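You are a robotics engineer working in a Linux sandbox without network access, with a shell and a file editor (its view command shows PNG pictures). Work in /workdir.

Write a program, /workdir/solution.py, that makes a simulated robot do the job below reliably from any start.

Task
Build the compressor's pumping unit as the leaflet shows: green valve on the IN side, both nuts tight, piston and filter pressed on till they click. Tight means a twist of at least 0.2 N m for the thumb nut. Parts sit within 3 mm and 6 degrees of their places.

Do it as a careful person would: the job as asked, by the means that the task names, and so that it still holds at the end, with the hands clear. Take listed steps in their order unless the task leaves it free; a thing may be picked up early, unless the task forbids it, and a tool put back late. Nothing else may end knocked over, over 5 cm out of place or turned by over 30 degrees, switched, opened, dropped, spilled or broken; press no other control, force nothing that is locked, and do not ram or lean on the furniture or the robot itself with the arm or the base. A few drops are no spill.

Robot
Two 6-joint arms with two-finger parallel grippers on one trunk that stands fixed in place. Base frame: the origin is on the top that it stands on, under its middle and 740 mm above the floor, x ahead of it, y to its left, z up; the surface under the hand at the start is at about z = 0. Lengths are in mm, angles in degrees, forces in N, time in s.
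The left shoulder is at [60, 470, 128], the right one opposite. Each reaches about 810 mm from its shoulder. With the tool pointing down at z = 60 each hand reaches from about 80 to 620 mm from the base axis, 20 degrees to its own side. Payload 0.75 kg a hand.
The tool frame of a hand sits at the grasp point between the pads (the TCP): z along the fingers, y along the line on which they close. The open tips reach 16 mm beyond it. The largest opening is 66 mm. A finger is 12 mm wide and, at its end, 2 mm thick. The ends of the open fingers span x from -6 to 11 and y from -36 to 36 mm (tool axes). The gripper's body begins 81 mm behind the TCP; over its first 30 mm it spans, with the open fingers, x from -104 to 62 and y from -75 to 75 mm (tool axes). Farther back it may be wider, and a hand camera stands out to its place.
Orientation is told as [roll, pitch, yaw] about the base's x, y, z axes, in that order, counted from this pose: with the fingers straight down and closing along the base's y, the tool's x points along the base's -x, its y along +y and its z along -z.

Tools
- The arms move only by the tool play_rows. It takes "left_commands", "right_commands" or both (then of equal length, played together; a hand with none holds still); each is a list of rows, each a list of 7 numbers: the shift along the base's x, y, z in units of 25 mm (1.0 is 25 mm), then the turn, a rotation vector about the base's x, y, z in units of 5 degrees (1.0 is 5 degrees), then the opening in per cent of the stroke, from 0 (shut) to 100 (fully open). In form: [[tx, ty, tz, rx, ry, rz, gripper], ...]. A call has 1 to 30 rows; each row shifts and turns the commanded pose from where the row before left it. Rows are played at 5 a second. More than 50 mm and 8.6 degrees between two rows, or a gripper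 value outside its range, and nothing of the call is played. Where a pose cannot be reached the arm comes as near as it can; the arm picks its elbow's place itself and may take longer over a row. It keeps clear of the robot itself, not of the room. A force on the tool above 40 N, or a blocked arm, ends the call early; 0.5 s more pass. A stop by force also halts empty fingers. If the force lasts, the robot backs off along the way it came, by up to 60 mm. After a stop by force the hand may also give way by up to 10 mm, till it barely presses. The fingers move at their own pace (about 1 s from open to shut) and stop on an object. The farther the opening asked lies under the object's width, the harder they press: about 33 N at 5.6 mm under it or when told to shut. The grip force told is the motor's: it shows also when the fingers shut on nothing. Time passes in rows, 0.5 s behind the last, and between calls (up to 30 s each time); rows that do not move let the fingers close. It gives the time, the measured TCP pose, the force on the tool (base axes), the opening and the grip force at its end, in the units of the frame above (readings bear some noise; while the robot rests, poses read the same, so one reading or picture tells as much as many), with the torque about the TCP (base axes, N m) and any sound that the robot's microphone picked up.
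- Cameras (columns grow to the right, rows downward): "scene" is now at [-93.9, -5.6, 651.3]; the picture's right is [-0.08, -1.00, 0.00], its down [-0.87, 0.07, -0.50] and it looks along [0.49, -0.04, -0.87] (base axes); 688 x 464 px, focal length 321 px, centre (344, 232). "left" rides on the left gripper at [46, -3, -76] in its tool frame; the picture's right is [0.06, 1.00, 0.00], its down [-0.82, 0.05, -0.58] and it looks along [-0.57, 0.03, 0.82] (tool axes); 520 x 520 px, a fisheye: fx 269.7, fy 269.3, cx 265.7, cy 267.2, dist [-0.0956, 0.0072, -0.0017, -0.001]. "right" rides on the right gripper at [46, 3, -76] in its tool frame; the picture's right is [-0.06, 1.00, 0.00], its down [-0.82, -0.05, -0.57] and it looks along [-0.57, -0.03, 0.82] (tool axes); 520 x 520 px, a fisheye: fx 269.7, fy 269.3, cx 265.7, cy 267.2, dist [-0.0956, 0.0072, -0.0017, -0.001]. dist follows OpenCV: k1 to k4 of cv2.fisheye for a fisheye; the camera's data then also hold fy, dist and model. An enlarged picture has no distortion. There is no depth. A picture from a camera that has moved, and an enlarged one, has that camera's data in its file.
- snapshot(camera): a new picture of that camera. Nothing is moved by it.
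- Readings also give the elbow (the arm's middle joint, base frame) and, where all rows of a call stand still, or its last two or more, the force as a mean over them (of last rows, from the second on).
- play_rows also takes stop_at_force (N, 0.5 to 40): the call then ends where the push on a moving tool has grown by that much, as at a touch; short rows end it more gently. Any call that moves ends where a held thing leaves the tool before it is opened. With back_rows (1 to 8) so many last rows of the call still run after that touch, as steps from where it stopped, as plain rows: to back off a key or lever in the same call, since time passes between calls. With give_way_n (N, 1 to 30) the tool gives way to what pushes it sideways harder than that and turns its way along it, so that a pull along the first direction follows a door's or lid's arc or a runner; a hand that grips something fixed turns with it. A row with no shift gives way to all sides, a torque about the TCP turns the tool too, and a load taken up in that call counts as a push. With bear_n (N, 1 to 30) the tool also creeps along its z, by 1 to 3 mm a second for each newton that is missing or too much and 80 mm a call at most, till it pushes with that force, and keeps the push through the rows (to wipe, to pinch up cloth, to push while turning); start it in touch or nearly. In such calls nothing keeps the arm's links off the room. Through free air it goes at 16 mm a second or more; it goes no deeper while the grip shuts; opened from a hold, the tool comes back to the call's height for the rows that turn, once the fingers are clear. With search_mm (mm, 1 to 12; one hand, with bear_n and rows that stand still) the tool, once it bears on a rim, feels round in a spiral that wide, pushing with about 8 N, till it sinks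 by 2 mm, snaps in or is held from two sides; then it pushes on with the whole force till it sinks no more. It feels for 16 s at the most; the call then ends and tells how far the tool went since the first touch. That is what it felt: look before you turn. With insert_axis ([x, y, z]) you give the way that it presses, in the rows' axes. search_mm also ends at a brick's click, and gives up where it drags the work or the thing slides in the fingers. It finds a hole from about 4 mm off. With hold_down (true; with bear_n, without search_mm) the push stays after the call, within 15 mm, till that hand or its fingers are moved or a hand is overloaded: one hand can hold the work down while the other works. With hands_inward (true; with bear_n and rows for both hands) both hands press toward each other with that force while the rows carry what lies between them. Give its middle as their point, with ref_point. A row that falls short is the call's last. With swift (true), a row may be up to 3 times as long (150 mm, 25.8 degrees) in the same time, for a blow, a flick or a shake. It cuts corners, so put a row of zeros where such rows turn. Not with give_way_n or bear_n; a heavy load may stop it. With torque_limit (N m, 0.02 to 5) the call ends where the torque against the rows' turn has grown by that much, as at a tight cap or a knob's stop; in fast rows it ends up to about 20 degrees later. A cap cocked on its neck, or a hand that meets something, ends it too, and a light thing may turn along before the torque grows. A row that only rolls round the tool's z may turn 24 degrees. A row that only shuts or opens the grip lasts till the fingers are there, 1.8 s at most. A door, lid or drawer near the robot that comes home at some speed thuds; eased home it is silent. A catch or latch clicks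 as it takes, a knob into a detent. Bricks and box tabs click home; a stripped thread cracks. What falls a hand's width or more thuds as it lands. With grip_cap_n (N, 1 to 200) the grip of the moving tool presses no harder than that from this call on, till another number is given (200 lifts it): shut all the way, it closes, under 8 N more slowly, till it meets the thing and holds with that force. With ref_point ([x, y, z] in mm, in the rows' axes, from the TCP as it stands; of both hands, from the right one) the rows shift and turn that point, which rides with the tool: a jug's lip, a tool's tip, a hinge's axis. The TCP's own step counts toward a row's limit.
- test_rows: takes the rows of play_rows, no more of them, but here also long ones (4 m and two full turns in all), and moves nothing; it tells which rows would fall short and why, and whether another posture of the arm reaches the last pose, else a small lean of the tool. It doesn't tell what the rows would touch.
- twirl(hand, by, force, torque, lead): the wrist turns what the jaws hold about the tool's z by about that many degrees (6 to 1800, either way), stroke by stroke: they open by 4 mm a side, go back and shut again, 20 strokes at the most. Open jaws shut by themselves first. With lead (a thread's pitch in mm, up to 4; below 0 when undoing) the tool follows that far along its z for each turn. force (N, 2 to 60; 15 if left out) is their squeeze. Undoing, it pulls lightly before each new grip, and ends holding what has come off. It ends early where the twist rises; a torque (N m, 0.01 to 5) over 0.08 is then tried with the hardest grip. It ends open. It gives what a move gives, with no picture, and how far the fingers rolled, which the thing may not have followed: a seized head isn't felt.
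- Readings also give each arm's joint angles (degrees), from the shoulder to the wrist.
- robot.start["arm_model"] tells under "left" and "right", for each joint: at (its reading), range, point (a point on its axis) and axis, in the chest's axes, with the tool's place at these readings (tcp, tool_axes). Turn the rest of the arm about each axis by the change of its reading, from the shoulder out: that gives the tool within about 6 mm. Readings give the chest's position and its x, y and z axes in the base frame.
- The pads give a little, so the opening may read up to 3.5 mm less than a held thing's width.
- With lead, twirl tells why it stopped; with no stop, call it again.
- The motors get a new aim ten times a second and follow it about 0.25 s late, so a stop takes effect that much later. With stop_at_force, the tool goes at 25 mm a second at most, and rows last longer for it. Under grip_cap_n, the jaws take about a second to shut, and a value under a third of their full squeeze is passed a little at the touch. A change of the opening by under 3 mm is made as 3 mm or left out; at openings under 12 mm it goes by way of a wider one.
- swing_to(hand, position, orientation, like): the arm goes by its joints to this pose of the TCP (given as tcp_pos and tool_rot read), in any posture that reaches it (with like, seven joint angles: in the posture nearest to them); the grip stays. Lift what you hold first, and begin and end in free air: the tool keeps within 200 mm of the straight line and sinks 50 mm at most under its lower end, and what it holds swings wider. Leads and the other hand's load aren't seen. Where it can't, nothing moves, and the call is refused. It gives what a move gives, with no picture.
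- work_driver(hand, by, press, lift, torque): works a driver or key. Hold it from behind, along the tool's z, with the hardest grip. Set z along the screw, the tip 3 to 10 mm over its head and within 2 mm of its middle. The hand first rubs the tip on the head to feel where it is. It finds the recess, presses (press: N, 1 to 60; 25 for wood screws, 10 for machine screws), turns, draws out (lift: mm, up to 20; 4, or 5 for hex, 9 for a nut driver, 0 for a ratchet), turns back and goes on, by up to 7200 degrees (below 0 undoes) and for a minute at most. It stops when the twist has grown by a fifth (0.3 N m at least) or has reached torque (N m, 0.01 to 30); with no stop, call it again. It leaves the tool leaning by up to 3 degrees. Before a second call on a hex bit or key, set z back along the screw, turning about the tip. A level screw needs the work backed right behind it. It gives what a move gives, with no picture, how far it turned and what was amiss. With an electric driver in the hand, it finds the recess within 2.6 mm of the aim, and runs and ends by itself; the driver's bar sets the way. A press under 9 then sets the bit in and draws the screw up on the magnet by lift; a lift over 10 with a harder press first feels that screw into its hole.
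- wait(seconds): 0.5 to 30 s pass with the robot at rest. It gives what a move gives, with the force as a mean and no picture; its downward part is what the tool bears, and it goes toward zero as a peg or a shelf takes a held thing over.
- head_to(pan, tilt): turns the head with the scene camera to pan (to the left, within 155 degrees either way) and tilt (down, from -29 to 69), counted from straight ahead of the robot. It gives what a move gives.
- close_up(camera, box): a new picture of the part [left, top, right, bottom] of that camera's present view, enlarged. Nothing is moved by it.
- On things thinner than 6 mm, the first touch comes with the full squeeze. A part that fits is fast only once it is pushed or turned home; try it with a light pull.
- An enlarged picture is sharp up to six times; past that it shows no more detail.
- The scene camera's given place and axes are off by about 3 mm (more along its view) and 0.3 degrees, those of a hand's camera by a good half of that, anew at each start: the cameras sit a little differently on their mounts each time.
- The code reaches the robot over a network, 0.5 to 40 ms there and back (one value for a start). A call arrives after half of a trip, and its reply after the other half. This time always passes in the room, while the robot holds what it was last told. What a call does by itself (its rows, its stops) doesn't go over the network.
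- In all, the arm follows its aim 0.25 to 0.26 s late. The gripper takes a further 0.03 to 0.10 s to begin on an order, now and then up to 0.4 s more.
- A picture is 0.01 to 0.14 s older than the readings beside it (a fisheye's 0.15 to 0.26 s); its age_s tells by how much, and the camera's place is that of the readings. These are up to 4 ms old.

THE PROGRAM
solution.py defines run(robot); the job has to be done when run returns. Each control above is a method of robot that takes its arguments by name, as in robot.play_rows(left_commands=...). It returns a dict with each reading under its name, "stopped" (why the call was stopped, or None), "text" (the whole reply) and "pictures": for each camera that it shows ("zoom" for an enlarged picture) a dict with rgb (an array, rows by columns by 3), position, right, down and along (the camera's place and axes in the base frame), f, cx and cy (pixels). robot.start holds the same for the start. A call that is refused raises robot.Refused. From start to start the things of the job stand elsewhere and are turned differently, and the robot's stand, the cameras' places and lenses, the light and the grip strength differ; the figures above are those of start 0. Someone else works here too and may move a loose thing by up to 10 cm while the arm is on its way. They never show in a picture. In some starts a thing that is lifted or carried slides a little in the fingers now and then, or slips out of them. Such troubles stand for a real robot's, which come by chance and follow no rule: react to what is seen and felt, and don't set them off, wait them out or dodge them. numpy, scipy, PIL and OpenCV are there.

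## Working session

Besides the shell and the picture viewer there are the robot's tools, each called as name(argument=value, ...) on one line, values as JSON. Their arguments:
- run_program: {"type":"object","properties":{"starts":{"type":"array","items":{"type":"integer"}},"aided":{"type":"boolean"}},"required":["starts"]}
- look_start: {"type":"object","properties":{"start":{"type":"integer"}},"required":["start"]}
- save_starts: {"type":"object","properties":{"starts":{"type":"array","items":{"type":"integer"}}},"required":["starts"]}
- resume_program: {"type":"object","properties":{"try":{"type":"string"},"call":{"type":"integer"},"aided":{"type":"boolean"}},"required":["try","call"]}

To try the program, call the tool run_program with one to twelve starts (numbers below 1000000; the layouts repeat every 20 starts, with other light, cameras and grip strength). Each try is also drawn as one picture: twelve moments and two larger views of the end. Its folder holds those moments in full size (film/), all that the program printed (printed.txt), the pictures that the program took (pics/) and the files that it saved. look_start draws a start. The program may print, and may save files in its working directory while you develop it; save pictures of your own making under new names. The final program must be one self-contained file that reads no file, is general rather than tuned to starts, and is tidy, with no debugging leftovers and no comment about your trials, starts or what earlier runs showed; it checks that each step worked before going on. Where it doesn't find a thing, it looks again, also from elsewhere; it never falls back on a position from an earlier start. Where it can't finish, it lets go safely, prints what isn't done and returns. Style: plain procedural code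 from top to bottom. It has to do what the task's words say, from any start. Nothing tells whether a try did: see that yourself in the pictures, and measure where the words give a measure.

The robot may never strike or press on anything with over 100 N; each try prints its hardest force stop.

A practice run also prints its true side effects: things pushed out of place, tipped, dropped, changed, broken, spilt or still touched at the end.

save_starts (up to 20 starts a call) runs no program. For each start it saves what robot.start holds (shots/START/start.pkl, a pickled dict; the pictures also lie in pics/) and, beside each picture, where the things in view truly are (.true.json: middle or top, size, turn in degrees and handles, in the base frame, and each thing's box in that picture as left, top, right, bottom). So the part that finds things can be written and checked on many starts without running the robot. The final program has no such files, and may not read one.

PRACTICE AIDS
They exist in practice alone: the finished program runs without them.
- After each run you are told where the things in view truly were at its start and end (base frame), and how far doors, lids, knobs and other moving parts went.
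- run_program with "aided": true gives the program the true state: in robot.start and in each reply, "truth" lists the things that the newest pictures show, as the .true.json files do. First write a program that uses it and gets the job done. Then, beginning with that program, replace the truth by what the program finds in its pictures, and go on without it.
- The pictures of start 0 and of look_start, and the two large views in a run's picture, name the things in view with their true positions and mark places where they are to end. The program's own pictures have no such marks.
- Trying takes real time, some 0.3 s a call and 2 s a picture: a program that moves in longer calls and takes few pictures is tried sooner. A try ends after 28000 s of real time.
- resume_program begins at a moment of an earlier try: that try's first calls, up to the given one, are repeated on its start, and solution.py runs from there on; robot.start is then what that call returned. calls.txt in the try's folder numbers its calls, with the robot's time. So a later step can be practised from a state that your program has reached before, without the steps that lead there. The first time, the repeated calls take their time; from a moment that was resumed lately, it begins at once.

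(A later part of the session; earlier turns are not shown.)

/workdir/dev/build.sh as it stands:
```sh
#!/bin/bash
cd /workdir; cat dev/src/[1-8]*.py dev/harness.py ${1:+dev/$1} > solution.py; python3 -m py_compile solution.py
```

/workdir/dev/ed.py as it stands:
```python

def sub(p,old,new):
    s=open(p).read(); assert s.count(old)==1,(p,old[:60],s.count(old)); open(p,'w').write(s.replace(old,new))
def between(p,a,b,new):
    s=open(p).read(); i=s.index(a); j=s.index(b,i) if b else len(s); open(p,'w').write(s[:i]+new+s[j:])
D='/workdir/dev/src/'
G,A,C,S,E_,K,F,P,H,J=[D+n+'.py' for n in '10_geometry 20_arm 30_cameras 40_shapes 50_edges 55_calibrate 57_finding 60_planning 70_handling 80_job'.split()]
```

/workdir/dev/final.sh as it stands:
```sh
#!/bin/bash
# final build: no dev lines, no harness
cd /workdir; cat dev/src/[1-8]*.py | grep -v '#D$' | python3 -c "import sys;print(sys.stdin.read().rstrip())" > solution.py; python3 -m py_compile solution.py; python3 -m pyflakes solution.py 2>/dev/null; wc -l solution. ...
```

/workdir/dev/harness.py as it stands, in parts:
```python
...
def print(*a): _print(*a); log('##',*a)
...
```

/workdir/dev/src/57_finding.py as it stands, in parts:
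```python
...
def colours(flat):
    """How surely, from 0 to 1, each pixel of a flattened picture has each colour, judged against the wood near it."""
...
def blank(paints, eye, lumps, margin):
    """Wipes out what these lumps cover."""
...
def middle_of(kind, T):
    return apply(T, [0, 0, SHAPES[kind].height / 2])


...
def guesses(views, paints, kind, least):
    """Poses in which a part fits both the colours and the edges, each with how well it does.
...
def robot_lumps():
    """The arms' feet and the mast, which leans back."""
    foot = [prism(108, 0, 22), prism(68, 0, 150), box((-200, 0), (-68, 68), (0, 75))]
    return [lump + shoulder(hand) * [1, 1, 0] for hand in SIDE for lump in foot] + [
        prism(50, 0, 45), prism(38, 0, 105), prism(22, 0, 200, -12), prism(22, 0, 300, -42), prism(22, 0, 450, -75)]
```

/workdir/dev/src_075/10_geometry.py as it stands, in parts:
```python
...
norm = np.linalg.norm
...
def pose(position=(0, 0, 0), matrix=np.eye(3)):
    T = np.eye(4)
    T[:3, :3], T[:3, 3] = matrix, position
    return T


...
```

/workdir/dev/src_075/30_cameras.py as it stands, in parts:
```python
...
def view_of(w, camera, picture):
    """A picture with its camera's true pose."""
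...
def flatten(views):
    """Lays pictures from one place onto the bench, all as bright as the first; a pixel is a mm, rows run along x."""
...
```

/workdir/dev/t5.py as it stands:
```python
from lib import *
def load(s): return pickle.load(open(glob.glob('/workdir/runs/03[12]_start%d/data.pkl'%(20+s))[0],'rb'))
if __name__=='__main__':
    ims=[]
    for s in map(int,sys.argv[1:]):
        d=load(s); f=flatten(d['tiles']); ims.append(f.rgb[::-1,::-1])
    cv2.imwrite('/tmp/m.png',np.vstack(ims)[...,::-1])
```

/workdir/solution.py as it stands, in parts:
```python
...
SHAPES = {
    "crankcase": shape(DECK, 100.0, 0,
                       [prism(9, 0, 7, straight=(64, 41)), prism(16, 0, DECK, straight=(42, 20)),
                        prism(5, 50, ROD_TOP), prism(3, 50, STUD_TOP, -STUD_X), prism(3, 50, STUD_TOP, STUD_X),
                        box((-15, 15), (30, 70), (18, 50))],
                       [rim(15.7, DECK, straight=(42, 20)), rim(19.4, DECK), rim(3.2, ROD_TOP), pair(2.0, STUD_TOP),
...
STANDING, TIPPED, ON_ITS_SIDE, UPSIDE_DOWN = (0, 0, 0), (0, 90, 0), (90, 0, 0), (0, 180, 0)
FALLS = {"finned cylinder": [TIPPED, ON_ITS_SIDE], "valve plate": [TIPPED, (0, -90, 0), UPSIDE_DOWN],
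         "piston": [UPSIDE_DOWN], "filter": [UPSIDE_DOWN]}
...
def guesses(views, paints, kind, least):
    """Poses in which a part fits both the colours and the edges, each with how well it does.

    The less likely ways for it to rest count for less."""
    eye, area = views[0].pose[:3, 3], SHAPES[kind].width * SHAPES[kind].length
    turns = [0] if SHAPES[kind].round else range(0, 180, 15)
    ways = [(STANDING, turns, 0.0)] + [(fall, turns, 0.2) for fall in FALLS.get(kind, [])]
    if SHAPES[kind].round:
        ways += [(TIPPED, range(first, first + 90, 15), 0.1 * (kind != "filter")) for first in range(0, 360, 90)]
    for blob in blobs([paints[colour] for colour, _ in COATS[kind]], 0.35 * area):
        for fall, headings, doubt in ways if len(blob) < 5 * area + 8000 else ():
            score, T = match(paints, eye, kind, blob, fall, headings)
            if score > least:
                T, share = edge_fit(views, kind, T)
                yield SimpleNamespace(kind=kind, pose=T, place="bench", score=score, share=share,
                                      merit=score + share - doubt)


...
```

View /workdir/runs/080_start163/film/11_701s.png

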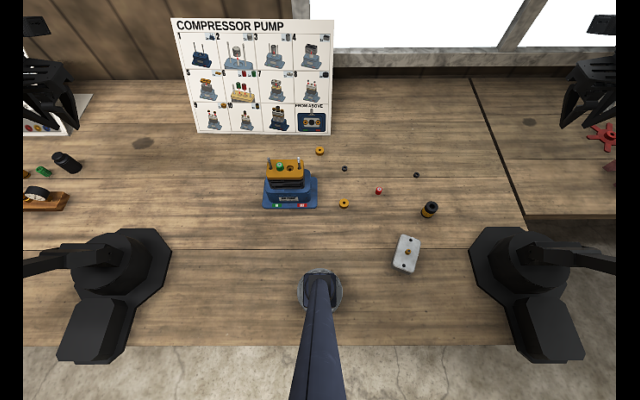

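```bash
cd /workdir; dev/build.sh >/dev/null 2>&1; cd dev; cat lib.py | head -20; cat > tfil.py <<'EOF'
from lib import *
import time
from t5 import load
def show(vs,tag,kind):
    paints=colours(flatten(vs)); eye=vs[0].pose[:3,3]
    blank(paints, eye, robot_lumps(), 2)
    gs=sorted(guesses(vs,paints,kind,0.5),key=lambda g:-g.merit)
    print(tag,[(middle_of(g.kind,g.pose).round().astype(int).tolist()[:2],int(round(g.pose[2,2])),round(float(g.score),2),round(g.share,2),round(float(g.merit),2)) for g in gs[:4]])
    return gs
def tiles(run,w,n):
    vs=[]
    for k in range(7):
        f='/workdir/runs/%s/pics/%03d_%s'%(run,n+k,'zoom' if k else 'scene'); p=json.load(open(f+'.json')); p['rgb']=cv2.imread(f+'.png')[...,::-1].copy()
        vs.append(view_of(w,'scene',p))
    return vs
run='080_start163'
w,_=pickle.load(open('/workdir/runs/%s/cp_flipped.pkl'%run,'rb'))
sc=sorted(int(os.path.basename(f).split('_')[0]) for f in glob.glob('/workdir/runs/%s/pics/*_scene.png'%run))
print(sc)
for n in sc[-2:]: show(tiles(run,w,n),n,'filter')
EOF
python3 tfil.py; sed -n 60,126p src/40_shapes.py
```

```text
import glob as _g
for _f in sorted(_g.glob('/workdir/dev/src/[1-8]*.py')): exec(compile(open(_f).read(),_f,'exec'))
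import pickle,glob,sys,json,os
from util import montage,loadpic
np.set_printoptions(precision=2,suppress=True,linewidth=170)
def draw(view,edges,T=np.eye(4),col=(255,0,255),im=None,gamma=0.65):
    if im is None: im=np.ascontiguousarray((255*(view.rgb/255.)**gamma).astype(np.uint8))
    for p in project(view,apply(T,edges[:,:3])): cv2.circle(im,(int(p[0]*16),int(p[1]*16)),14,col,-1,cv2.LINE_AA,4)
    return im
[0, 5, 202, 464]
202 [([204, -282], 1, 0.81, 0.77, 1.58), ([207, -284], -1, 0.79, 0.95, 1.55)]
464 [([204, -282], 1, 0.8, 0.76, 1.57), ([207, -284], -1, 0.79, 0.95, 1.54)]
    return shape(height, 52.0, grip, [prism(9, 0, height, straight=BLOCK), *lumps],
                 rims + [rim(9, 0.6, straight=BLOCK)], walls, length=88.0)


VALVE = cylinder(8, 20, 14, [rim(2, 20), rim(5.5, 20), rim(7, 20), rim(8, 19)])
SHAPES = {
    "crankcase": shape(DECK, 100.0, 0,
                       [prism(9, 0, 7, straight=(64, 41)), prism(16, 0, DECK, straight=(42, 20)),
                        prism(5, 50, ROD_TOP), prism(3, 50, STUD_TOP, -STUD_X), prism(3, 50, STUD_TOP, STUD_X),
                        box((-15, 15), (30, 70), (18, 50))],
                       [rim(15.7, DECK, straight=(42, 20)), rim(19.4, DECK), rim(3.2, ROD_TOP), pair(2.0, STUD_TOP),
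                        rim(9, 6.6, straight=(64, 41))],
                       [(5, DECK, ROD_TOP - 3, 0), (3, DECK, STUD_TOP - 2, -STUD_X), (3, DECK, STUD_TOP - 2, STUD_X)],
                       length=146.0),
    "piston": cylinder(15.65, 28, 16, [rim(14.1, 28), rim(6.8, 0), rim(5.3, 1.5)]
                       + [rim(15.65, z) for z in (26.5, 23.3, 21.85, 19.3, 17.85)]),
    "liner": cylinder(19, 50, 36, [rim(16, 48.8), rim(17.1, 50), rim(18, 50), rim(19, 49)]),
    "finned cylinder": block(46, 30, [rim(8.5, 46, straight=BLOCK), rim(20.8, 46), rim(19.5, 44.7), pair(5.1, 46),
                                      pair(3.6, 44.5)]),
    "valve plate": block(10, 5, [rim(8.4, 10, straight=BLOCK), pair(9.2, 10, POCKET_X), pair(4.6, 10),
                                 pair(4.0, 0, POCKET_X), pair(4.6, 0)]),
    "green valve": VALVE,
    "red valve": VALVE,
    "head": block(24, 12, [rim(7, 24, straight=BLOCK), rim(9, 22, straight=BLOCK), pair(4.7, 24), pair(3.6, 23),
                           rim(3.4, 36), rim(4.8, 36), rim(6, 24.1)], [prism(6, 20, 36)], [(6, 24, 34, 0)]),
    "spacer": cylinder(8, 8, 4, [rim(4.55, 8), rim(7.4, 8), rim(8, 7.4)]),
    "nut": cylinder(13, 13, 6, [rim(3.3, 12), rim(4.4, 13), rim(12.4, 13), rim(13, 12.4)]),
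    "filter": shape(44, 30.0, 26, [prism(15, 0, 41), prism(13, 36, 44)],
                    [rim(7.7, 0), rim(15, 0.8), rim(15, 14), rim(15.5, 36), rim(13.1, 44)],
                    [(15, 1, 14, 0), (14.8, 14, 36, 0), (15.5, 36, 41, 0)]),
}

# A finger's cross-sections in the tool's frame: z, x from and to, and y from and to beyond the opening.
FINGER = [(16.0, -1.8, 8.1, 0.0, 2.15), (-38.0, -21.2, 21.1, 5.4, 19.4), (-54.0, -26.0, 30.0, 6.0, 27.0),
          (-81.0, -26.0, 31.0, 4.0, 27.0)]
PALM = [box((-28, 34), (-75, 75), (-80, -112)), box((-108, -28), (-24, 24), (-95, -140)),
        box((34, 62), (-14, 14), (-81, -111)), box((38, 54), (-14, 14), (-70, -81)),
        box((-36, 36), (-36, 36), (-112, -240))]


def finger_corners(section, opening, side):
    z, *span = section
    return box(span[:2], side * (opening / 2 + np.array(span[2:])), [z])


def finger_lumps(opening):
    return [np.vstack([finger_corners(a, opening, side), finger_corners(b, opening, side)])
            for side in (-1, 1) for a, b in zip(FINGER, FINGER[1:])]


def placed_solids(solids, T):
    return [planes @ inv(T) for planes in solids]


def hidden(points, eye, solids, grow):
    """Which points the solids, grown by so much, hide from the eye."""
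    out = np.zeros(len(points), bool)
    for planes in solids:
        here = points @ planes[:, :3].T + planes[:, 3] - grow
        there = planes[:, :3] @ eye + planes[:, 3] - grow
        t = here / (here - there + 1e-12)
        enter = np.where(here > 0, np.where(there > 0, 2.0, t), 0.0).max(1)
        leave = np.where((here <= 0) & (there > 0), t, 1.0).min(1)
        out |= (leave - enter) * norm(eye - points, axis=1) > (3.0 if grow < 0 else 0.0)
    return out
```

```bash
cd /workdir/dev; cat > tfil2.py <<'EOF'
from lib import *
from t5 import load
from multiprocessing import Pool
def show(s):
    vs=load(s)['tiles']; out=[]
    for kind in ('filter','piston','valve plate','finned cylinder'):
        paints=colours(flatten(vs)); eye=vs[0].pose[:3,3]
        blank(paints, eye, robot_lumps(), 2)
        gs=sorted(guesses(vs,paints,kind,0.5),key=lambda g:-g.merit)
        near=[g for g in gs if norm(middle_of(kind,g.pose)-middle_of(kind,gs[0].pose))<25]
        best={}
        for g in near:
            k=(int(round(g.pose[2,2])),abs(int(round(g.pose[2,1]))))
            best.setdefault(k,round(float(g.score+g.share),2))
        out.append((kind[:3],best))
    return s,out
if __name__=='__main__':
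    with Pool(4) as p:
        for r in p.imap(show,range(20)): print(r)
EOF
time python3 tfil2.py
```

```text
(0, [('fil', {(0, 0): 1.85}), ('pis', {(1, 0): 1.76, (-1, 0): 1.54, (0, 0): 1.34}), ('val', {(1, 0): 1.81, (-1, 0): 1.77}), ('fin', {(1, 0): 1.82, (0, 1): 1.57})])
(1, [('fil', {(0, 0): 1.86}), ('pis', {(1, 0): 1.81, (0, 0): 1.39, (-1, 0): 1.49}), ('val', {(1, 0): 1.79, (-1, 0): 1.81}), ('fin', {(1, 0): 1.95, (0, 1): 1.8})])
(2, [('fil', {(0, 0): 1.77}), ('pis', {(1, 0): 1.77, (-1, 0): 1.62, (0, 0): 1.32}), ('val', {(1, 0): 1.95, (-1, 0): 1.81}), ('fin', {(1, 0): 1.86, (0, 1): 1.72})])
(3, [('fil', {(0, 0): 1.74}), ('pis', {(1, 0): 1.81, (0, 0): 1.43, (-1, 0): 1.53}), ('val', {(1, 0): 1.78, (-1, 0): 1.84}), ('fin', {(1, 0): 1.85, (0, 1): 1.7})])
(4, [('fil', {(0, 0): 1.72}), ('pis', {(1, 0): 1.79, (-1, 0): 1.59, (0, 0): 1.35}), ('val', {(1, 0): 1.96, (-1, 0): 1.83}), ('fin', {(1, 0): 1.91, (0, 1): 1.83})])
(5, [('fil', {(0, 0): 1.8}), ('pis', {(1, 0): 1.81, (0, 0): 1.46, (-1, 0): 1.55}), ('val', {(1, 0): 1.86, (-1, 0): 1.83}), ('fin', {(1, 0): 1.81, (0, 1): 1.65, (0, 0): 1.57})])
(6, [('fil', {(0, 0): 1.88}), ('pis', {(1, 0): 1.7, (-1, 0): 1.48, (0, 0): 1.31}), ('val', {(1, 0): 1.88, (-1, 0): 1.79}), ('fin', {(1, 0): 1.79, (0, 1): 1.64})])
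(7, [('fil', {(0, 0): 1.82}), ('pis', {(1, 0): 1.75, (-1, 0): 1.49, (0, 0): 1.35}), ('val', {(1, 0): 1.85, (-1, 0): 1.87}), ('fin', {(1, 0): 1.82, (0, 1): 1.69})])
(8, [('fil', {(0, 0): 1.64}), ('pis', {(1, 0): 1.84, (-1, 0): 1.57, (0, 0): 1.46}), ('val', {(1, 0): 1.96, (-1, 0): 1.96}), ('fin', {(1, 0): 1.81, (0, 1): 1.74})])
(9, [('fil', {(0, 0): 1.86}), ('pis', {(1, 0): 1.82, (-1, 0): 1.6, (0, 0): 1.28}), ('val', {(1, 0): 1.86, (-1, 0): 1.86}), ('fin', {(1, 0): 1.88, (0, 1): 1.65})])
(10, [('fil', {(0, 0): 1.81}), ('pis', {(1, 0): 1.67, (-1, 0): 1.57, (0, 0): 1.32}), ('val', {(1, 0): 1.95, (-1, 0): 1.87}), ('fin', {(1, 0): 1.83, (0, 1): 1.54})])
(11, [('fil', {(0, 0): 1.8}), ('pis', {(1, 0): 1.78, (-1, 0): 1.5, (0, 0): 1.37}), ('val', {(1, 0): 1.88, (-1, 0): 1.88}), ('fin', {(1, 0): 1.86, (0, 1): 1.74})])
(12, [('fil', {(0, 0): 1.86}), ('pis', {(1, 0): 1.83, (-1, 0): 1.71, (0, 0): 1.45}), ('val', {(1, 0): 1.91, (-1, 0): 1.83}), ('fin', {(1, 0): 1.76, (0, 1): 1.42})])
(13, [('fil', {(0, 0): 1.76}), ('pis', {(1, 0): 1.73, (-1, 0): 1.5, (0, 0): 1.36}), ('val', {(1, 0): 1.73, (-1, 0): 1.8}), ('fin', {(1, 0): 1.89, (0, 1): 1.73})])
(14, [('fil', {(0, 0): 1.69}), ('pis', {(1, 0): 1.74, (-1, 0): 1.6, (0, 0): 1.38}), ('val', {(1, 0): 1.82, (-1, 0): 1.81}), ('fin', {(1, 0): 1.82, (0, 1): 1.49})])
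(15, [('fil', {(0, 0): 1.72}), ('pis', {(1, 0): 1.87, (-1, 0): 1.61, (0, 0): 1.4}), ('val', {(1, 0): 1.91, (-1, 0): 1.82}), ('fin', {(1, 0): 1.87, (0, 1): 1.58})])
(16, [('fil', {(0, 0): 1.7}), ('pis', {(1, 0): 1.77, (-1, 0): 1.52, (0, 0): 1.35}), ('val', {(1, 0): 1.76, (-1, 0): 1.72}), ('fin', {(1, 0): 1.79, (0, 1): 1.56, (0, 0): 1.49})])
(17, [('fil', {(0, 0): 1.84}), ('pis', {(1, 0): 1.87, (0, 0): 1.61, (-1, 0): 1.6}), ('val', {(1, 0): 1.92, (-1, 0): 1.84}), ('fin', {(1, 0): 1.92, (0, 1): 1.64})])
(18, [('fil', {(0, 0): 1.83}), ('pis', {(1, 0): 1.73, (-1, 0): 1.56, (0, 0): 1.45}), ('val', {(1, 0): 1.83, (-1, 0): 1.83}), ('fin', {(1, 0): 1.91, (0, 1): 1.66})])
(19, [('fil', {(0, 0): 1.67}), ('pis', {(1, 0): 1.73, (-1, 0): 1.49, (0, 0): 1.31}), ('val', {(1, 0): 1.8, (-1, 0): 1.82}), ('fin', {(1, 0): 1.76, (0, 1): 1.46, (0, 0): 1.32})])
real	2m5.206s
user	4m3.771s
sys	0m3.630s
```

```bash
cd /workdir; grep -l -E "survey.* fil\[[^]]*\]( |$)" runs/0[5-8]*/log.txt | head -20; for f in $(grep -l -E "survey.* fil\[[^]]*\]( |$)" runs/0[5-8]*/log.txt); do echo $f; grep -n -E "^survey" $f | grep -o -E "^[0-9]+|fil\[[^]]*\]L?" | tr '\n' ' '; echo; ls $(dirname $f)/pics/*_scene.png | xargs -n1 basename | tr '\n' ' '; echo; done
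```

```text
runs/063_start114/log.txt
runs/074_start144/log.txt
runs/074_start159/log.txt
runs/080_start163/log.txt
runs/063_start114/log.txt
2 fil[457 -83]L 229 fil[152 177] 
000_scene.png 005_scene.png 790_scene.png 
runs/074_start144/log.txt
2 fil[ 105 -282]L 20 fil[ 105 -282]L 38 fil[ 105 -282]L 365 fil[ 205 -145] 
000_scene.png 005_scene.png 059_scene.png 083_scene.png 1060_scene.png 
runs/074_start159/log.txt
2 fil[ 401 -215]L 340 fil[ 170 -215] 
000_scene.png 005_scene.png 1038_scene.png 
runs/080_start163/log.txt
2 fil[ 162 -175]L 47 fil[ 204 -282] 139 fil[ 204 -282] 
000_scene.png 005_scene.png 202_scene.png 464_scene.png 
```

```bash
cd /workdir/dev; cat > tfil.py <<'EOF'
from lib import *
def show(vs,tag,kind):
    paints=colours(flatten(vs)); eye=vs[0].pose[:3,3]
    blank(paints, eye, robot_lumps(), 2)
    gs=sorted(guesses(vs,paints,kind,0.5),key=lambda g:-g.merit)
    print(tag,[(middle_of(g.kind,g.pose).round().astype(int).tolist()[:2],int(round(g.pose[2,2])),round(float(g.score),2),round(g.share,2),round(float(g.merit),2)) for g in gs[:4]])
    return gs
def tiles(run,w,n):
    vs=[]
    for k in range(7):
        f='/workdir/runs/%s/pics/%03d_%s'%(run,n+k,'zoom' if k else 'scene'); p=json.load(open(f+'.json')); p['rgb']=cv2.imread(f+'.png')[...,::-1].copy()
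        vs.append(view_of(w,'scene',p))
    return vs
for run,n in (('063_start114',790),('074_start144',1060),('074_start159',1038)):
    try:
        w,_=pickle.load(open('/workdir/runs/%s/cp_cal.pkl'%run,'rb'))
        show(tiles(run,w,n),run,'filter')
    except Exception as e: print(run,repr(e))
EOF
python3 tfil.py
```

```text
063_start114 [([152, 177], 1, 0.82, 0.98, 1.8), ([150, 176], -1, 0.68, 0.67, 1.15)]
074_start144 [([205, -145], 1, 0.88, 0.93, 1.81), ([204, -144], -1, 0.75, 0.62, 1.17)]
074_start159 [([170, -215], 1, 0.87, 0.94, 1.82), ([168, -214], -1, 0.78, 0.87, 1.45)]
```

```bash
cd /workdir; python3 - <<'EOF'
exec(open('/workdir/dev/ed.py').read())
sub(F,'''    The less likely ways for it to rest count for less."""
    eye, area = views[0].pose[:3, 3], SHAPES[kind].width * SHAPES[kind].length
    turns = [0] if SHAPES[kind].round else range(0, 180, 15)
    ways = [(STANDING, turns, 0.0)] + [(fall, turns, 0.2) for fall in FALLS.get(kind, [])]
    if SHAPES[kind].round:
        ways += [(TIPPED, range(first, first + 90, 15), 0.1 * (kind != "filter")) for first in range(0, 360, 90)]
''','''    A fallen pose counts for less, except for the slender filter, which may as well lie as stand."""
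    eye, area = views[0].pose[:3, 3], SHAPES[kind].width * SHAPES[kind].length
    turns, steadiness = [0] if SHAPES[kind].round else range(0, 180, 15), 0.1 * (kind != "filter")
    ways = [(STANDING, turns, 0.0)] + [(fall, turns, 2 * steadiness) for fall in FALLS.get(kind, [])]
    if SHAPES[kind].round:
        ways += [(TIPPED, range(first, first + 90, 15), steadiness) for first in range(0, 360, 90)]
''')
EOF
cd dev; python3 tfil.py; cd ..; dev/final.sh; awk 'length>120' solution.py; grep -n '#D' solution.py
```

```text
063_start114 [([152, 177], 1, 0.82, 0.98, 1.8), ([150, 176], -1, 0.68, 0.67, 1.35)]
074_start144 [([205, -145], 1, 0.88, 0.93, 1.81), ([204, -144], -1, 0.75, 0.62, 1.37)]
074_start159 [([170, -215], 1, 0.87, 0.94, 1.82), ([168, -214], -1, 0.78, 0.87, 1.65)]
1911 solution.py
342:    r, g, b = np.moveaxis(np.log(rgb.astype(np.float32) + 4), -1, 0)
```

```bash
cd /workdir; sed -n 1,470p solution.py
```

```text
"""Builds the compressor's pumping unit as its leaflet shows.

The arms are first calibrated on the grain of the bench. The parts are found by colour and outline, and each
is measured again from the hand before it is gripped and before it is put on. Every step is checked by sight,
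touch or sound; after a setback the bench is looked at anew. The job itself is at the end of the file.
"""
import re
from contextlib import suppress
from functools import cache
from itertools import product
from types import SimpleNamespace

import cv2
import numpy as np
from scipy.ndimage import gaussian_filter1d
from scipy.optimize import least_squares
from scipy.spatial import ConvexHull
from scipy.spatial.transform import Rotation

# ---------------------------------------------------------------- poses and kinematics
# Lengths are in mm, angles in degrees; a pose is a 4 x 4 matrix.

SIDE = {"left": 1.0, "right": -1.0}
DOWN = np.diag([-1.0, 1.0, -1.0])
UP = np.array([0.0, 0.0, 1.0])
ELBOW_OFFSET, LINK, WRIST_TO_TCP = 59.55, 300.0, 199.7
JOINT_1_END = 75.9
inv = np.linalg.inv
norm = np.linalg.norm


def rot(vector):
    return cv2.Rodrigues(np.radians(np.asarray(vector, float)))[0]


def rotvec(matrix):
    return np.degrees(Rotation.from_matrix(matrix).as_rotvec())


def pose(position=(0, 0, 0), matrix=np.eye(3)):
    T = np.eye(4)
    T[:3, :3], T[:3, 3] = matrix, position
    return T


def screw(six):
    """The pose of a shift and a rotation vector."""
    return pose(six[:3], rot(six[3:]))


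def shifted(T, by):
    return pose(T[:3, 3] + by, T[:3, :3])


def apply(T, points):
    return np.asarray(points, float) @ T[:3, :3].T + T[:3, 3]


def unit(v):
    return v / (norm(v, axis=-1, keepdims=True) + 1e-12)


def shoulder(hand):
    return np.array([60.0, 470.0 * SIDE[hand], 128.0])


def forward(hand, q):
    """The tool's pose at six joint angles."""
    s = SIDE[hand]
    R = rot([0, 0, -s * q[0]]) @ rot([0, q[1], 0])
    p = shoulder(hand) + R @ [ELBOW_OFFSET, 0, LINK]
    R = R @ rot([0, q[2], 0])
    p = p + R @ [0, 0, LINK]
    R = R @ rot([0, 0, -s * q[3]]) @ rot([0, q[4], 0]) @ rot([0, 0, -s * q[5]])
    return pose(p + R @ [0, 0, WRIST_TO_TCP], R)


def inverse(hand, T):
    """The elbow-up joint angles for a tool pose; out of reach, those of the stretched arm."""
    s = SIDE[hand]
    wrist = T[:3, 3] - WRIST_TO_TCP * T[:3, 2] - shoulder(hand)
    upper, d = np.hypot(ELBOW_OFFSET, LINK), norm(wrist)
    azimuth = np.degrees(np.arctan2(wrist[1], wrist[0]))
    slope = np.degrees(np.arctan2(np.hypot(*wrist[:2]), wrist[2]))
    a = np.degrees(np.arccos(np.clip((upper ** 2 + d * d - LINK ** 2) / (2 * upper * d), -1, 1)))
    b = np.degrees(np.arccos(np.clip((LINK ** 2 + d * d - upper ** 2) / (2 * LINK * d), -1, 1)))
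    q2 = slope - a - np.degrees(np.arctan2(ELBOW_OFFSET, LINK))
    M = (rot([0, 0, azimuth]) @ rot([0, slope + b, 0])).T @ T[:3, :3]
    q4, q5, q6 = np.degrees([np.arctan2(M[1, 2], M[0, 2]), np.arccos(np.clip(M[2, 2], -1, 1)),
                             np.arctan2(M[2, 1], -M[2, 0])])
    return np.array([-s * azimuth, q2, slope + b - q2, -s * q4, q5, -s * q6])


def tool_pose(position, yaw, lean=0.0):
    """Fingers down, turned by yaw, their tips leaning away from the camera's side by lean."""
    return pose(position, rot([0, 0, yaw]) @ rot([0, -lean, 0]) @ DOWN)


# ---------------------------------------------------------------- arms
# The readings come from the motors. w.error[hand] holds what makes them true: six joint
# offsets, the pose of the arm's foot, and the pose of the camera on its mount.

STROKE = 66.0


class Setback(Exception):
    """A step did not go as planned."""


def call(w, name, **arguments):
    """Calls the robot, keeps the newest readings and counts the clicks. A pop tells that a fit has come apart."""
    try:
        reply = getattr(w.robot, name)(**arguments)
    except w.robot.Refused as refusal:
        raise Setback(str(refusal)) from refusal
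    if "left_tcp_pos" in reply:
        w.now = reply
    heard = str(reply.get("heard"))
    w.clicks = 0 if "pop" in heard else w.clicks + bool(re.search("snap|click", heard))
    return reply


def read_pose(w, hand):
    turn = Rotation.from_euler("xyz", w.now[hand + "_tool_rot"], degrees=True).as_matrix()
    return pose(w.now[hand + "_tcp_pos"], turn @ DOWN)


def read_joints(w, hand):
    return np.delete(np.array(w.now[hand + "_joint angles"], float), 2)


def correction(hand, q, error):
    """What carries a pose that was read at the joint angles q into the true one."""
    return screw(error[6:12]) @ forward(hand, q + error[:6]) @ inv(forward(hand, q))


def true_pose(w, hand):
    return correction(hand, read_joints(w, hand), w.error[hand]) @ read_pose(w, hand)


def joints_for(w, hand, T):
    """The joint readings at which the tool truly has the pose T."""
    return inverse(hand, inv(screw(w.error[hand][6:12])) @ T) - w.error[hand][:6]


def reading_for(w, hand, T):
    """The pose that is read where the tool truly has the pose T, or is as near to it as the first joint turns."""
    q = joints_for(w, hand, T)
    return forward(hand, [min(q[0], JOINT_1_END), *q[1:]])


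def wrist_of(hand, T):
    return T[:3, 3] - WRIST_TO_TCP * T[:3, 2] - shoulder(hand)


def route(hand, start, goal, step=30.0, turn=7.5):
    """Poses from start to goal, the wrist on an arc round the shoulder, each within a step and a turn of the last."""
    qa, qb = inverse(hand, start), inverse(hand, goal)
    polar = np.array([[np.hypot(x, y), np.arctan2(y, x), T[2, 3]]
                      for T in (start, goal) for x, y, _ in [wrist_of(hand, T)]])

    def at(t):
        r, azimuth, z = polar[0] + t * (polar[1] - polar[0])
        R = forward(hand, qa + t * (qb - qa))[:3, :3]
        x, y, _ = shoulder(hand) + [r * np.cos(azimuth), r * np.sin(azimuth), 0] + WRIST_TO_TCP * R[:, 2]
        return pose([x, y, z], R)

    probe = [at(t) for t in np.linspace(0, 1, 9)]
    rate = max(max(norm(B[:3, 3] - A[:3, 3]) / step, norm(rotvec(B[:3, :3] @ A[:3, :3].T)) / turn)
               for A, B in zip(probe, probe[1:]))
    rows = max(1, int(np.ceil(8 * rate - 0.01)))
    return [at(k / rows) for k in range(1, rows)] + [goal]


def rows_of(w, hand, path):
    """The rows that step from each pose of a path to the next."""
    return [[*map(float, np.r_[(B[:3, 3] - A[:3, 3]) / 25, rotvec(B[:3, :3] @ A[:3, :3].T) / 5]),
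             100.0 * w.opening[hand] / STROKE] for A, B in zip(path, path[1:])]


def play(w, hand, rows, **options):
    """Plays any number of rows, halving those that are too long. Returns the last reply."""
    longest = 3 if options.get("swift") else 1
    halves = [int(max(norm(row[:3]) / 1.95, norm(row[3:6]) / 1.7) / longest) + 1 for row in rows]
    rows = [[value / n for value in row[:6]] + row[6:] for row, n in zip(rows, halves) for _ in range(n)]
    for first in range(0, len(rows), 30):
        reply = call(w, "play_rows", **{hand + "_commands": rows[first:first + 30]}, **options)
        if reply["stopped"]:
            w.turning[hand] *= "the force on the tool" not in reply["stopped"]
            break
    return reply


def stand_still(w, hand, rows, **options):
    return play(w, hand, rows_of(w, hand, [np.eye(4)] * (rows + 1)), **options)


def friction_lag(hand, q):
    """How far each moving joint trails its command."""
    return np.array([0.15, 0.06 + norm(wrist_of(hand, forward(hand, q))[:2]) / 645, 0.42, 0.12, 0.22, 0.17])


def move(w, hand, *goals, step=30.0, rest=1, **options):
    """Moves the tool through true poses. Each joint's command leads by its lag, the way that it turns."""
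    poses = [read_pose(w, hand)]
    for goal in goals:
        poses += route(hand, poses[-1], reading_for(w, hand, goal), step,
                       25.0 if options.get("swift") else 7.5)
    path, before = [], inverse(hand, poses[0])
    for T in poses:
        q = inverse(hand, T)
        w.turning[hand], before = np.clip(w.turning[hand] + (q - before) / 0.08, -1, 1), q
        path.append(forward(hand, q + w.turning[hand] * friction_lag(hand, q)) @ inv(forward(hand, q)) @ T)
    return play(w, hand, rows_of(w, hand, path + path[-1:] * rest), **options)


def nudge(w, hand, shift, **options):
    """Shifts the command, whatever the tool leans on."""
    return move(w, hand, shifted(true_pose(w, hand), shift), **options)


def set_opening(w, hand, width, **options):
    w.opening[hand] = float(np.clip(width, 0, STROKE))
    return stand_still(w, hand, 1, **options)


# ---------------------------------------------------------------- cameras

MAP_CORNER, MAP_SIZE = np.array([-130, -620]), (740, 1240)


def view_of(w, camera, picture):
    """A picture with its camera's true pose."""
    u, _, v = np.linalg.svd(np.column_stack([picture[k] for k in ("right", "down", "along")]))
    given = pose(picture["position"], u @ v)
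    view = SimpleNamespace(rgb=picture["rgb"], given=given, pose=given, dist=picture.get("dist"),
                           focal=np.array([picture["f"], picture.get("fy", picture["f"])]),
                           centre=np.array([picture["cx"], picture["cy"]]) - 0.5, hand=None)
    if camera in SIDE:
        view.hand, view.joints, view.opening = camera, read_joints(w, camera), w.now[camera + "_opening"]
        w.camera_on_tool.setdefault(camera, inv(read_pose(w, camera)) @ given)
        view.read_tool = given @ inv(w.camera_on_tool[camera])
        set_true_pose(w, view)
    else:
        view.pose = tweaked(given, w.error["scene"])
    return view


def set_true_pose(w, view):
    error = w.error[view.hand]
    fix = correction(view.hand, view.joints, error)
    view.pose, view.tool = fix @ view.given @ screw(error[12:]), fix @ view.read_tool


def project(view, points):
    p = (np.asarray(points, float) - view.pose[:3, 3]) @ view.pose[:3, :3]
    if view.dist is None:
        return view.centre + view.focal * p[..., :2] / np.maximum(p[..., 2:], 1e-3)
    r = norm(p[..., :2], axis=-1, keepdims=True) + 1e-9
    theta = np.arctan2(r, p[..., 2:])
    bent = theta * np.polyval([*view.dist[::-1], 1], np.minimum(theta, 1.3) ** 2)
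    return view.centre + view.focal * p[..., :2] * bent / r


def in_picture(view, pixels, margin=2):
    height, width = view.rgb.shape[:2]
    inside = np.all((pixels >= margin) & (pixels <= np.array([width, height]) - 1 - margin), axis=-1)
    if view.dist is not None:
        inside &= norm(pixels - view.centre, axis=-1) < 252 - margin
    return inside


def snapshot(w, camera):
    w.wide[camera] = view_of(w, camera, call(w, "snapshot", camera=camera)["pictures"][camera])
    return w.wide[camera]


def wide_view(w, camera):
    """The camera's whole view as it stands now, without a new picture."""
    view = SimpleNamespace(**vars(w.wide[camera]))
    if camera in SIDE:
        view.pose = true_pose(w, camera) @ w.camera_on_tool[camera] @ screw(w.error[camera][12:])
    return view


def close_up(w, camera, points, margin=0.0):
    """An enlarged picture that takes in these points and a margin of pixels round them."""
    view = wide_view(w, camera)
    pixels, size = project(view, points), np.array(view.rgb.shape[1::-1])
    if camera in SIDE:
        offset = pixels - view.centre
        pixels = view.centre + unit(offset) * np.minimum(norm(offset, axis=1, keepdims=True), 200)
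    low = np.clip(pixels.min(0) - margin, 0, size - 20)
    high = np.clip(pixels.max(0) + margin, low + 20, size)
    reply = call(w, "close_up", camera=camera, box=[int(v) for v in (*low, *high)])
    return view_of(w, camera, reply["pictures"]["zoom"])


def flatten(views):
    """Lays pictures from one place onto the bench, all as bright as the first; a pixel is a mm, rows run along x."""
    x, y = np.meshgrid(*(MAP_CORNER[k] + np.arange(MAP_SIZE[k]) for k in (0, 1)), indexing="ij")
    grid = np.dstack([x, y, 0 * x])
    rgb, seen = np.zeros((*MAP_SIZE, 3), np.float32), np.zeros(MAP_SIZE, bool)
    for view in views:
        pixels = project(view, grid).astype(np.float32)
        inside, image = in_picture(view, pixels), cv2.remap(view.rgb, pixels, None, cv2.INTER_LINEAR)
        gain = np.median((rgb[inside & seen] + 1) / (image[inside & seen] + 1.0), axis=0) if seen.any() else 1
        rgb[inside] = gain * image[inside]
        seen |= inside
    eye = views[0].pose[:3, 3]
    if views[0].hand:
        seen &= np.hypot(x - eye[0], y - eye[1]) < 1.3 * eye[2]
    return SimpleNamespace(rgb=rgb, seen=seen, eye=eye)


def bench_tiles(w):
    """The head camera's whole view and enlarged tiles that cover the bench."""
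    view = snapshot(w, "scene")
    outline = project(view, [[x, y, 0] for x in (-90, 570) for y in (-540, 540)])
    size = np.array(view.rgb.shape[1::-1])
    low, high = np.maximum(outline.min(0), 0), np.minimum(outline.max(0), size)
    tile = (high - low) / [3, 2]
    tiles = [view]
    for cell in np.ndindex(3, 2):
        box = [*np.maximum(low + tile * cell - 3, 0), *np.minimum(low + tile * cell + tile + 3, size)]
        reply = call(w, "close_up", camera="scene", box=[int(v) for v in box])
        tiles.append(view_of(w, "scene", reply["pictures"]["zoom"]))
    return tiles


# ---------------------------------------------------------------- calibration on the wood's grain

ERROR_SPREAD = np.array([2, 0.7, 0.7, 3, 2, 3] + [4, 4, 4, 0.4, 0.4, 0.5] + [1.5, 1.5, 3, 0.2, 0.2, 0.2])


def blur(image, sigma):
    return cv2.GaussianBlur(image, (0, 0), sigma)


def tones(rgb):
    """Log brightness, redness against blue, and greenness against both."""
    r, g, b = np.moveaxis(np.log(rgb.astype(np.float32) + 4), -1, 0)
    return np.dstack([(r + g + b) / 3, r - b, g - (r + b) / 2])


def wood_tone(tone, seen):
    light = seen & (tone[..., 0] > np.median(tone[seen, 0]) - 0.5)
    return np.median(tone[light], axis=0)


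def grain(flat):
    """The fine pattern of the bare wood in a flattened picture, and where that wood is."""
    tone = tones(flat.rgb)
    off = blur(tone, 1.5) - wood_tone(tone, flat.seen)
    wood = flat.seen & (off[..., 0] > -0.8) & (abs(off[..., 1]) < 0.2) & (abs(off[..., 2]) < 0.08)
    wood = cv2.erode(wood.astype(np.uint8), np.ones((7, 7))).astype(np.float32)
    fine, coarse = (blur(tone[..., 0] * wood, s) / (blur(wood, s) + 1e-3) for s in (1.5, 6))
    return np.clip(fine - coarse, -0.08, 0.08) * wood, wood


def grain_matches(w, view, reach):
    """Pairs of bench points: where a patch seems to lie in the view, and where it lies on the map."""
    (pattern, wood), (known, known_wood) = grain(flatten([view])), w.grain
    half, pairs = 28, []
    for i in range(half + reach, MAP_SIZE[0] - half - reach, 20):
        for j in range(half + reach, MAP_SIZE[1] - half - reach, 20):
            patch = np.s_[i - half:i + half + 1, j - half:j + half + 1]
            if wood[patch].mean() < 0.6 or known_wood[patch].mean() < 0.6:
                continue
            area = known[i - half - reach:i + half + reach + 1, j - half - reach:j + half + reach + 1]
            score = cv2.matchTemplate(area, pattern[patch], cv2.TM_CCOEFF_NORMED)
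            a, b = np.unravel_index(score.argmax(), score.shape)
            if score[a, b] > 0.4 and 0 < min(a, b) and max(a, b) < 2 * reach:
                shift = [a + peak_offset(*score[a - 1:a + 2, b]), b + peak_offset(*score[a, b - 1:b + 2])]
                pairs.append([[i, j], np.add([i, j], shift) - reach])
    return np.array(pairs, float).reshape(-1, 2, 2) + MAP_CORNER


def peak_offset(before, at, after):
    return 0.5 * (before - after) / np.minimum(before - 2 * at + after, -1e-9)


def bench_points(eye, points, tweak):
    """Where the rays from an eye to points on the bench land after a tweak of its pose."""
    rays, origin = (points - eye) @ rot(tweak[3:]).T, eye + tweak[:3]
    return (origin - rays * origin[2] / rays[:, 2:])[:, :2]


def tweaked(T, tweak):
    return pose(T[:3, 3] + tweak[:3], rot(tweak[3:]) @ T[:3, :3])


def locate_camera(w, view, reaches):
    """A sighting: a hand camera's pose by the grain, and how it hangs on the head camera's. Or None."""
    moved = SimpleNamespace(**vars(view))
    for reach in reaches:
        pairs = grain_matches(w, moved, reach)
        if len(pairs) < 15:
            return None
        eye, points = moved.pose[:3, 3], np.column_stack([pairs[:, 0], np.zeros(len(pairs))])

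        def misses(tweak):
            return ((bench_points(eye, points, tweak) - pairs[:, 1]) * [1, 0.5]).ravel()

        fit = least_squares(misses, np.zeros(6), loss="soft_l1")
        fit = least_squares(misses, fit.x, loss="cauchy", f_scale=1.0 if reach > 10 else 0.3)
        moved.pose = tweaked(moved.pose, fit.x)
    if np.median(abs(fit.fun)) > 0.4:
        return None
    own, head = (np.column_stack([(bench_points(e, points, 0.01 * k) - points[:, :2]).ravel() for k in np.eye(6)])
                 for e in (eye, w.wide["scene"].pose[:3, 3]))
    return SimpleNamespace(view=view, found=moved.pose, by_head=np.linalg.lstsq(own, head)[0])


def error_misses(w, hand, error, head_tweak=np.zeros(6), newest=1.0):
    """How badly a set of errors explains an arm's sightings, in standard deviations."""
    out = [error / ERROR_SPREAD]
    for sighting in w.sightings[hand]:
        T = correction(hand, sighting.view.joints, error) @ sighting.view.given @ screw(error[12:])
        miss = np.r_[T[:3, 3] - sighting.found[:3, 3], rotvec(T[:3, :3] @ sighting.found[:3, :3].T)]
        weight = newest if sighting is w.sightings[hand][-1] else 1.0
        out.append(weight * (miss - sighting.by_head @ head_tweak) / np.repeat([0.35, 0.08], 3))
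    if hand in w.mount:
        out.append((error[12:15] - w.mount[hand]) / 0.02)
    return np.concatenate(out)


def sight(w, hand):
    """Takes a wide picture, improves the arm's calibration by it, and returns it."""
    view = snapshot(w, hand)
    sighting = locate_camera(w, view, (36, 6, 3) if len(w.sightings[hand]) < 4 else (8, 3))
    if sighting:
        w.sightings[hand].append(sighting)
        w.error[hand] = least_squares(lambda error: error_misses(w, hand, error, newest=2.0), w.error[hand],
                                      loss="soft_l1", f_scale=3, max_nfev=8).x
        set_true_pose(w, view)
    return view


def fit_head_camera(w, tiles):
    """Fits the head camera's own error together with both arms', and redraws the map."""
    def misses(x):
        return np.r_[error_misses(w, "left", x[:18], x[36:]), error_misses(w, "right", x[18:36], x[36:]),
                     x[36:] / np.repeat([3.0, 0.3], 3)]

    x = least_squares(misses, np.r_[w.error["left"], w.error["right"], np.zeros(6)], loss="soft_l1",
                      f_scale=3, max_nfev=10).x
    w.error.update(left=x[:18], right=x[18:36], scene=x[36:])
    for sighting in w.sightings["left"] + w.sightings["right"]:
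        sighting.found = tweaked(sighting.found, sighting.by_head @ x[36:])
    for tile in tiles:
        tile.pose = tweaked(tile.given, x[36:])
    w.grain = grain(flatten(tiles))


# ---------------------------------------------------------------- shapes
# A part's frame stands at the middle of its foot, z up, x along its length. A shape has convex
# lumps (as corners and as planes), rims (edges that show in pictures) and round walls.

STUD_X, STUD_TOP, DECK, ROD_TOP, POCKET_X = 34.0, 162.0, 66.0, 86.6, 11.5
BLOCK, PITCH, NUT_TRAVEL = (35.0, 17.0), 1.0, 6.5
TIGHT, SEATED, WRIST_FRICTION = 0.2, 0.12, 0.04  # N m


def contour(radius, z, x=0.0, straight=(0.0, 0.0), corners=48):
    """A closed polygon: a circle, or a rectangle with round corners."""
    a = (np.arange(corners + 1) + 0.5) * 2 * np.pi / corners
    ring = np.column_stack([np.cos(a), np.sin(a)])
    return np.column_stack([radius * ring + np.sign(ring) * straight + [x, 0], np.full(len(a), z)])
```

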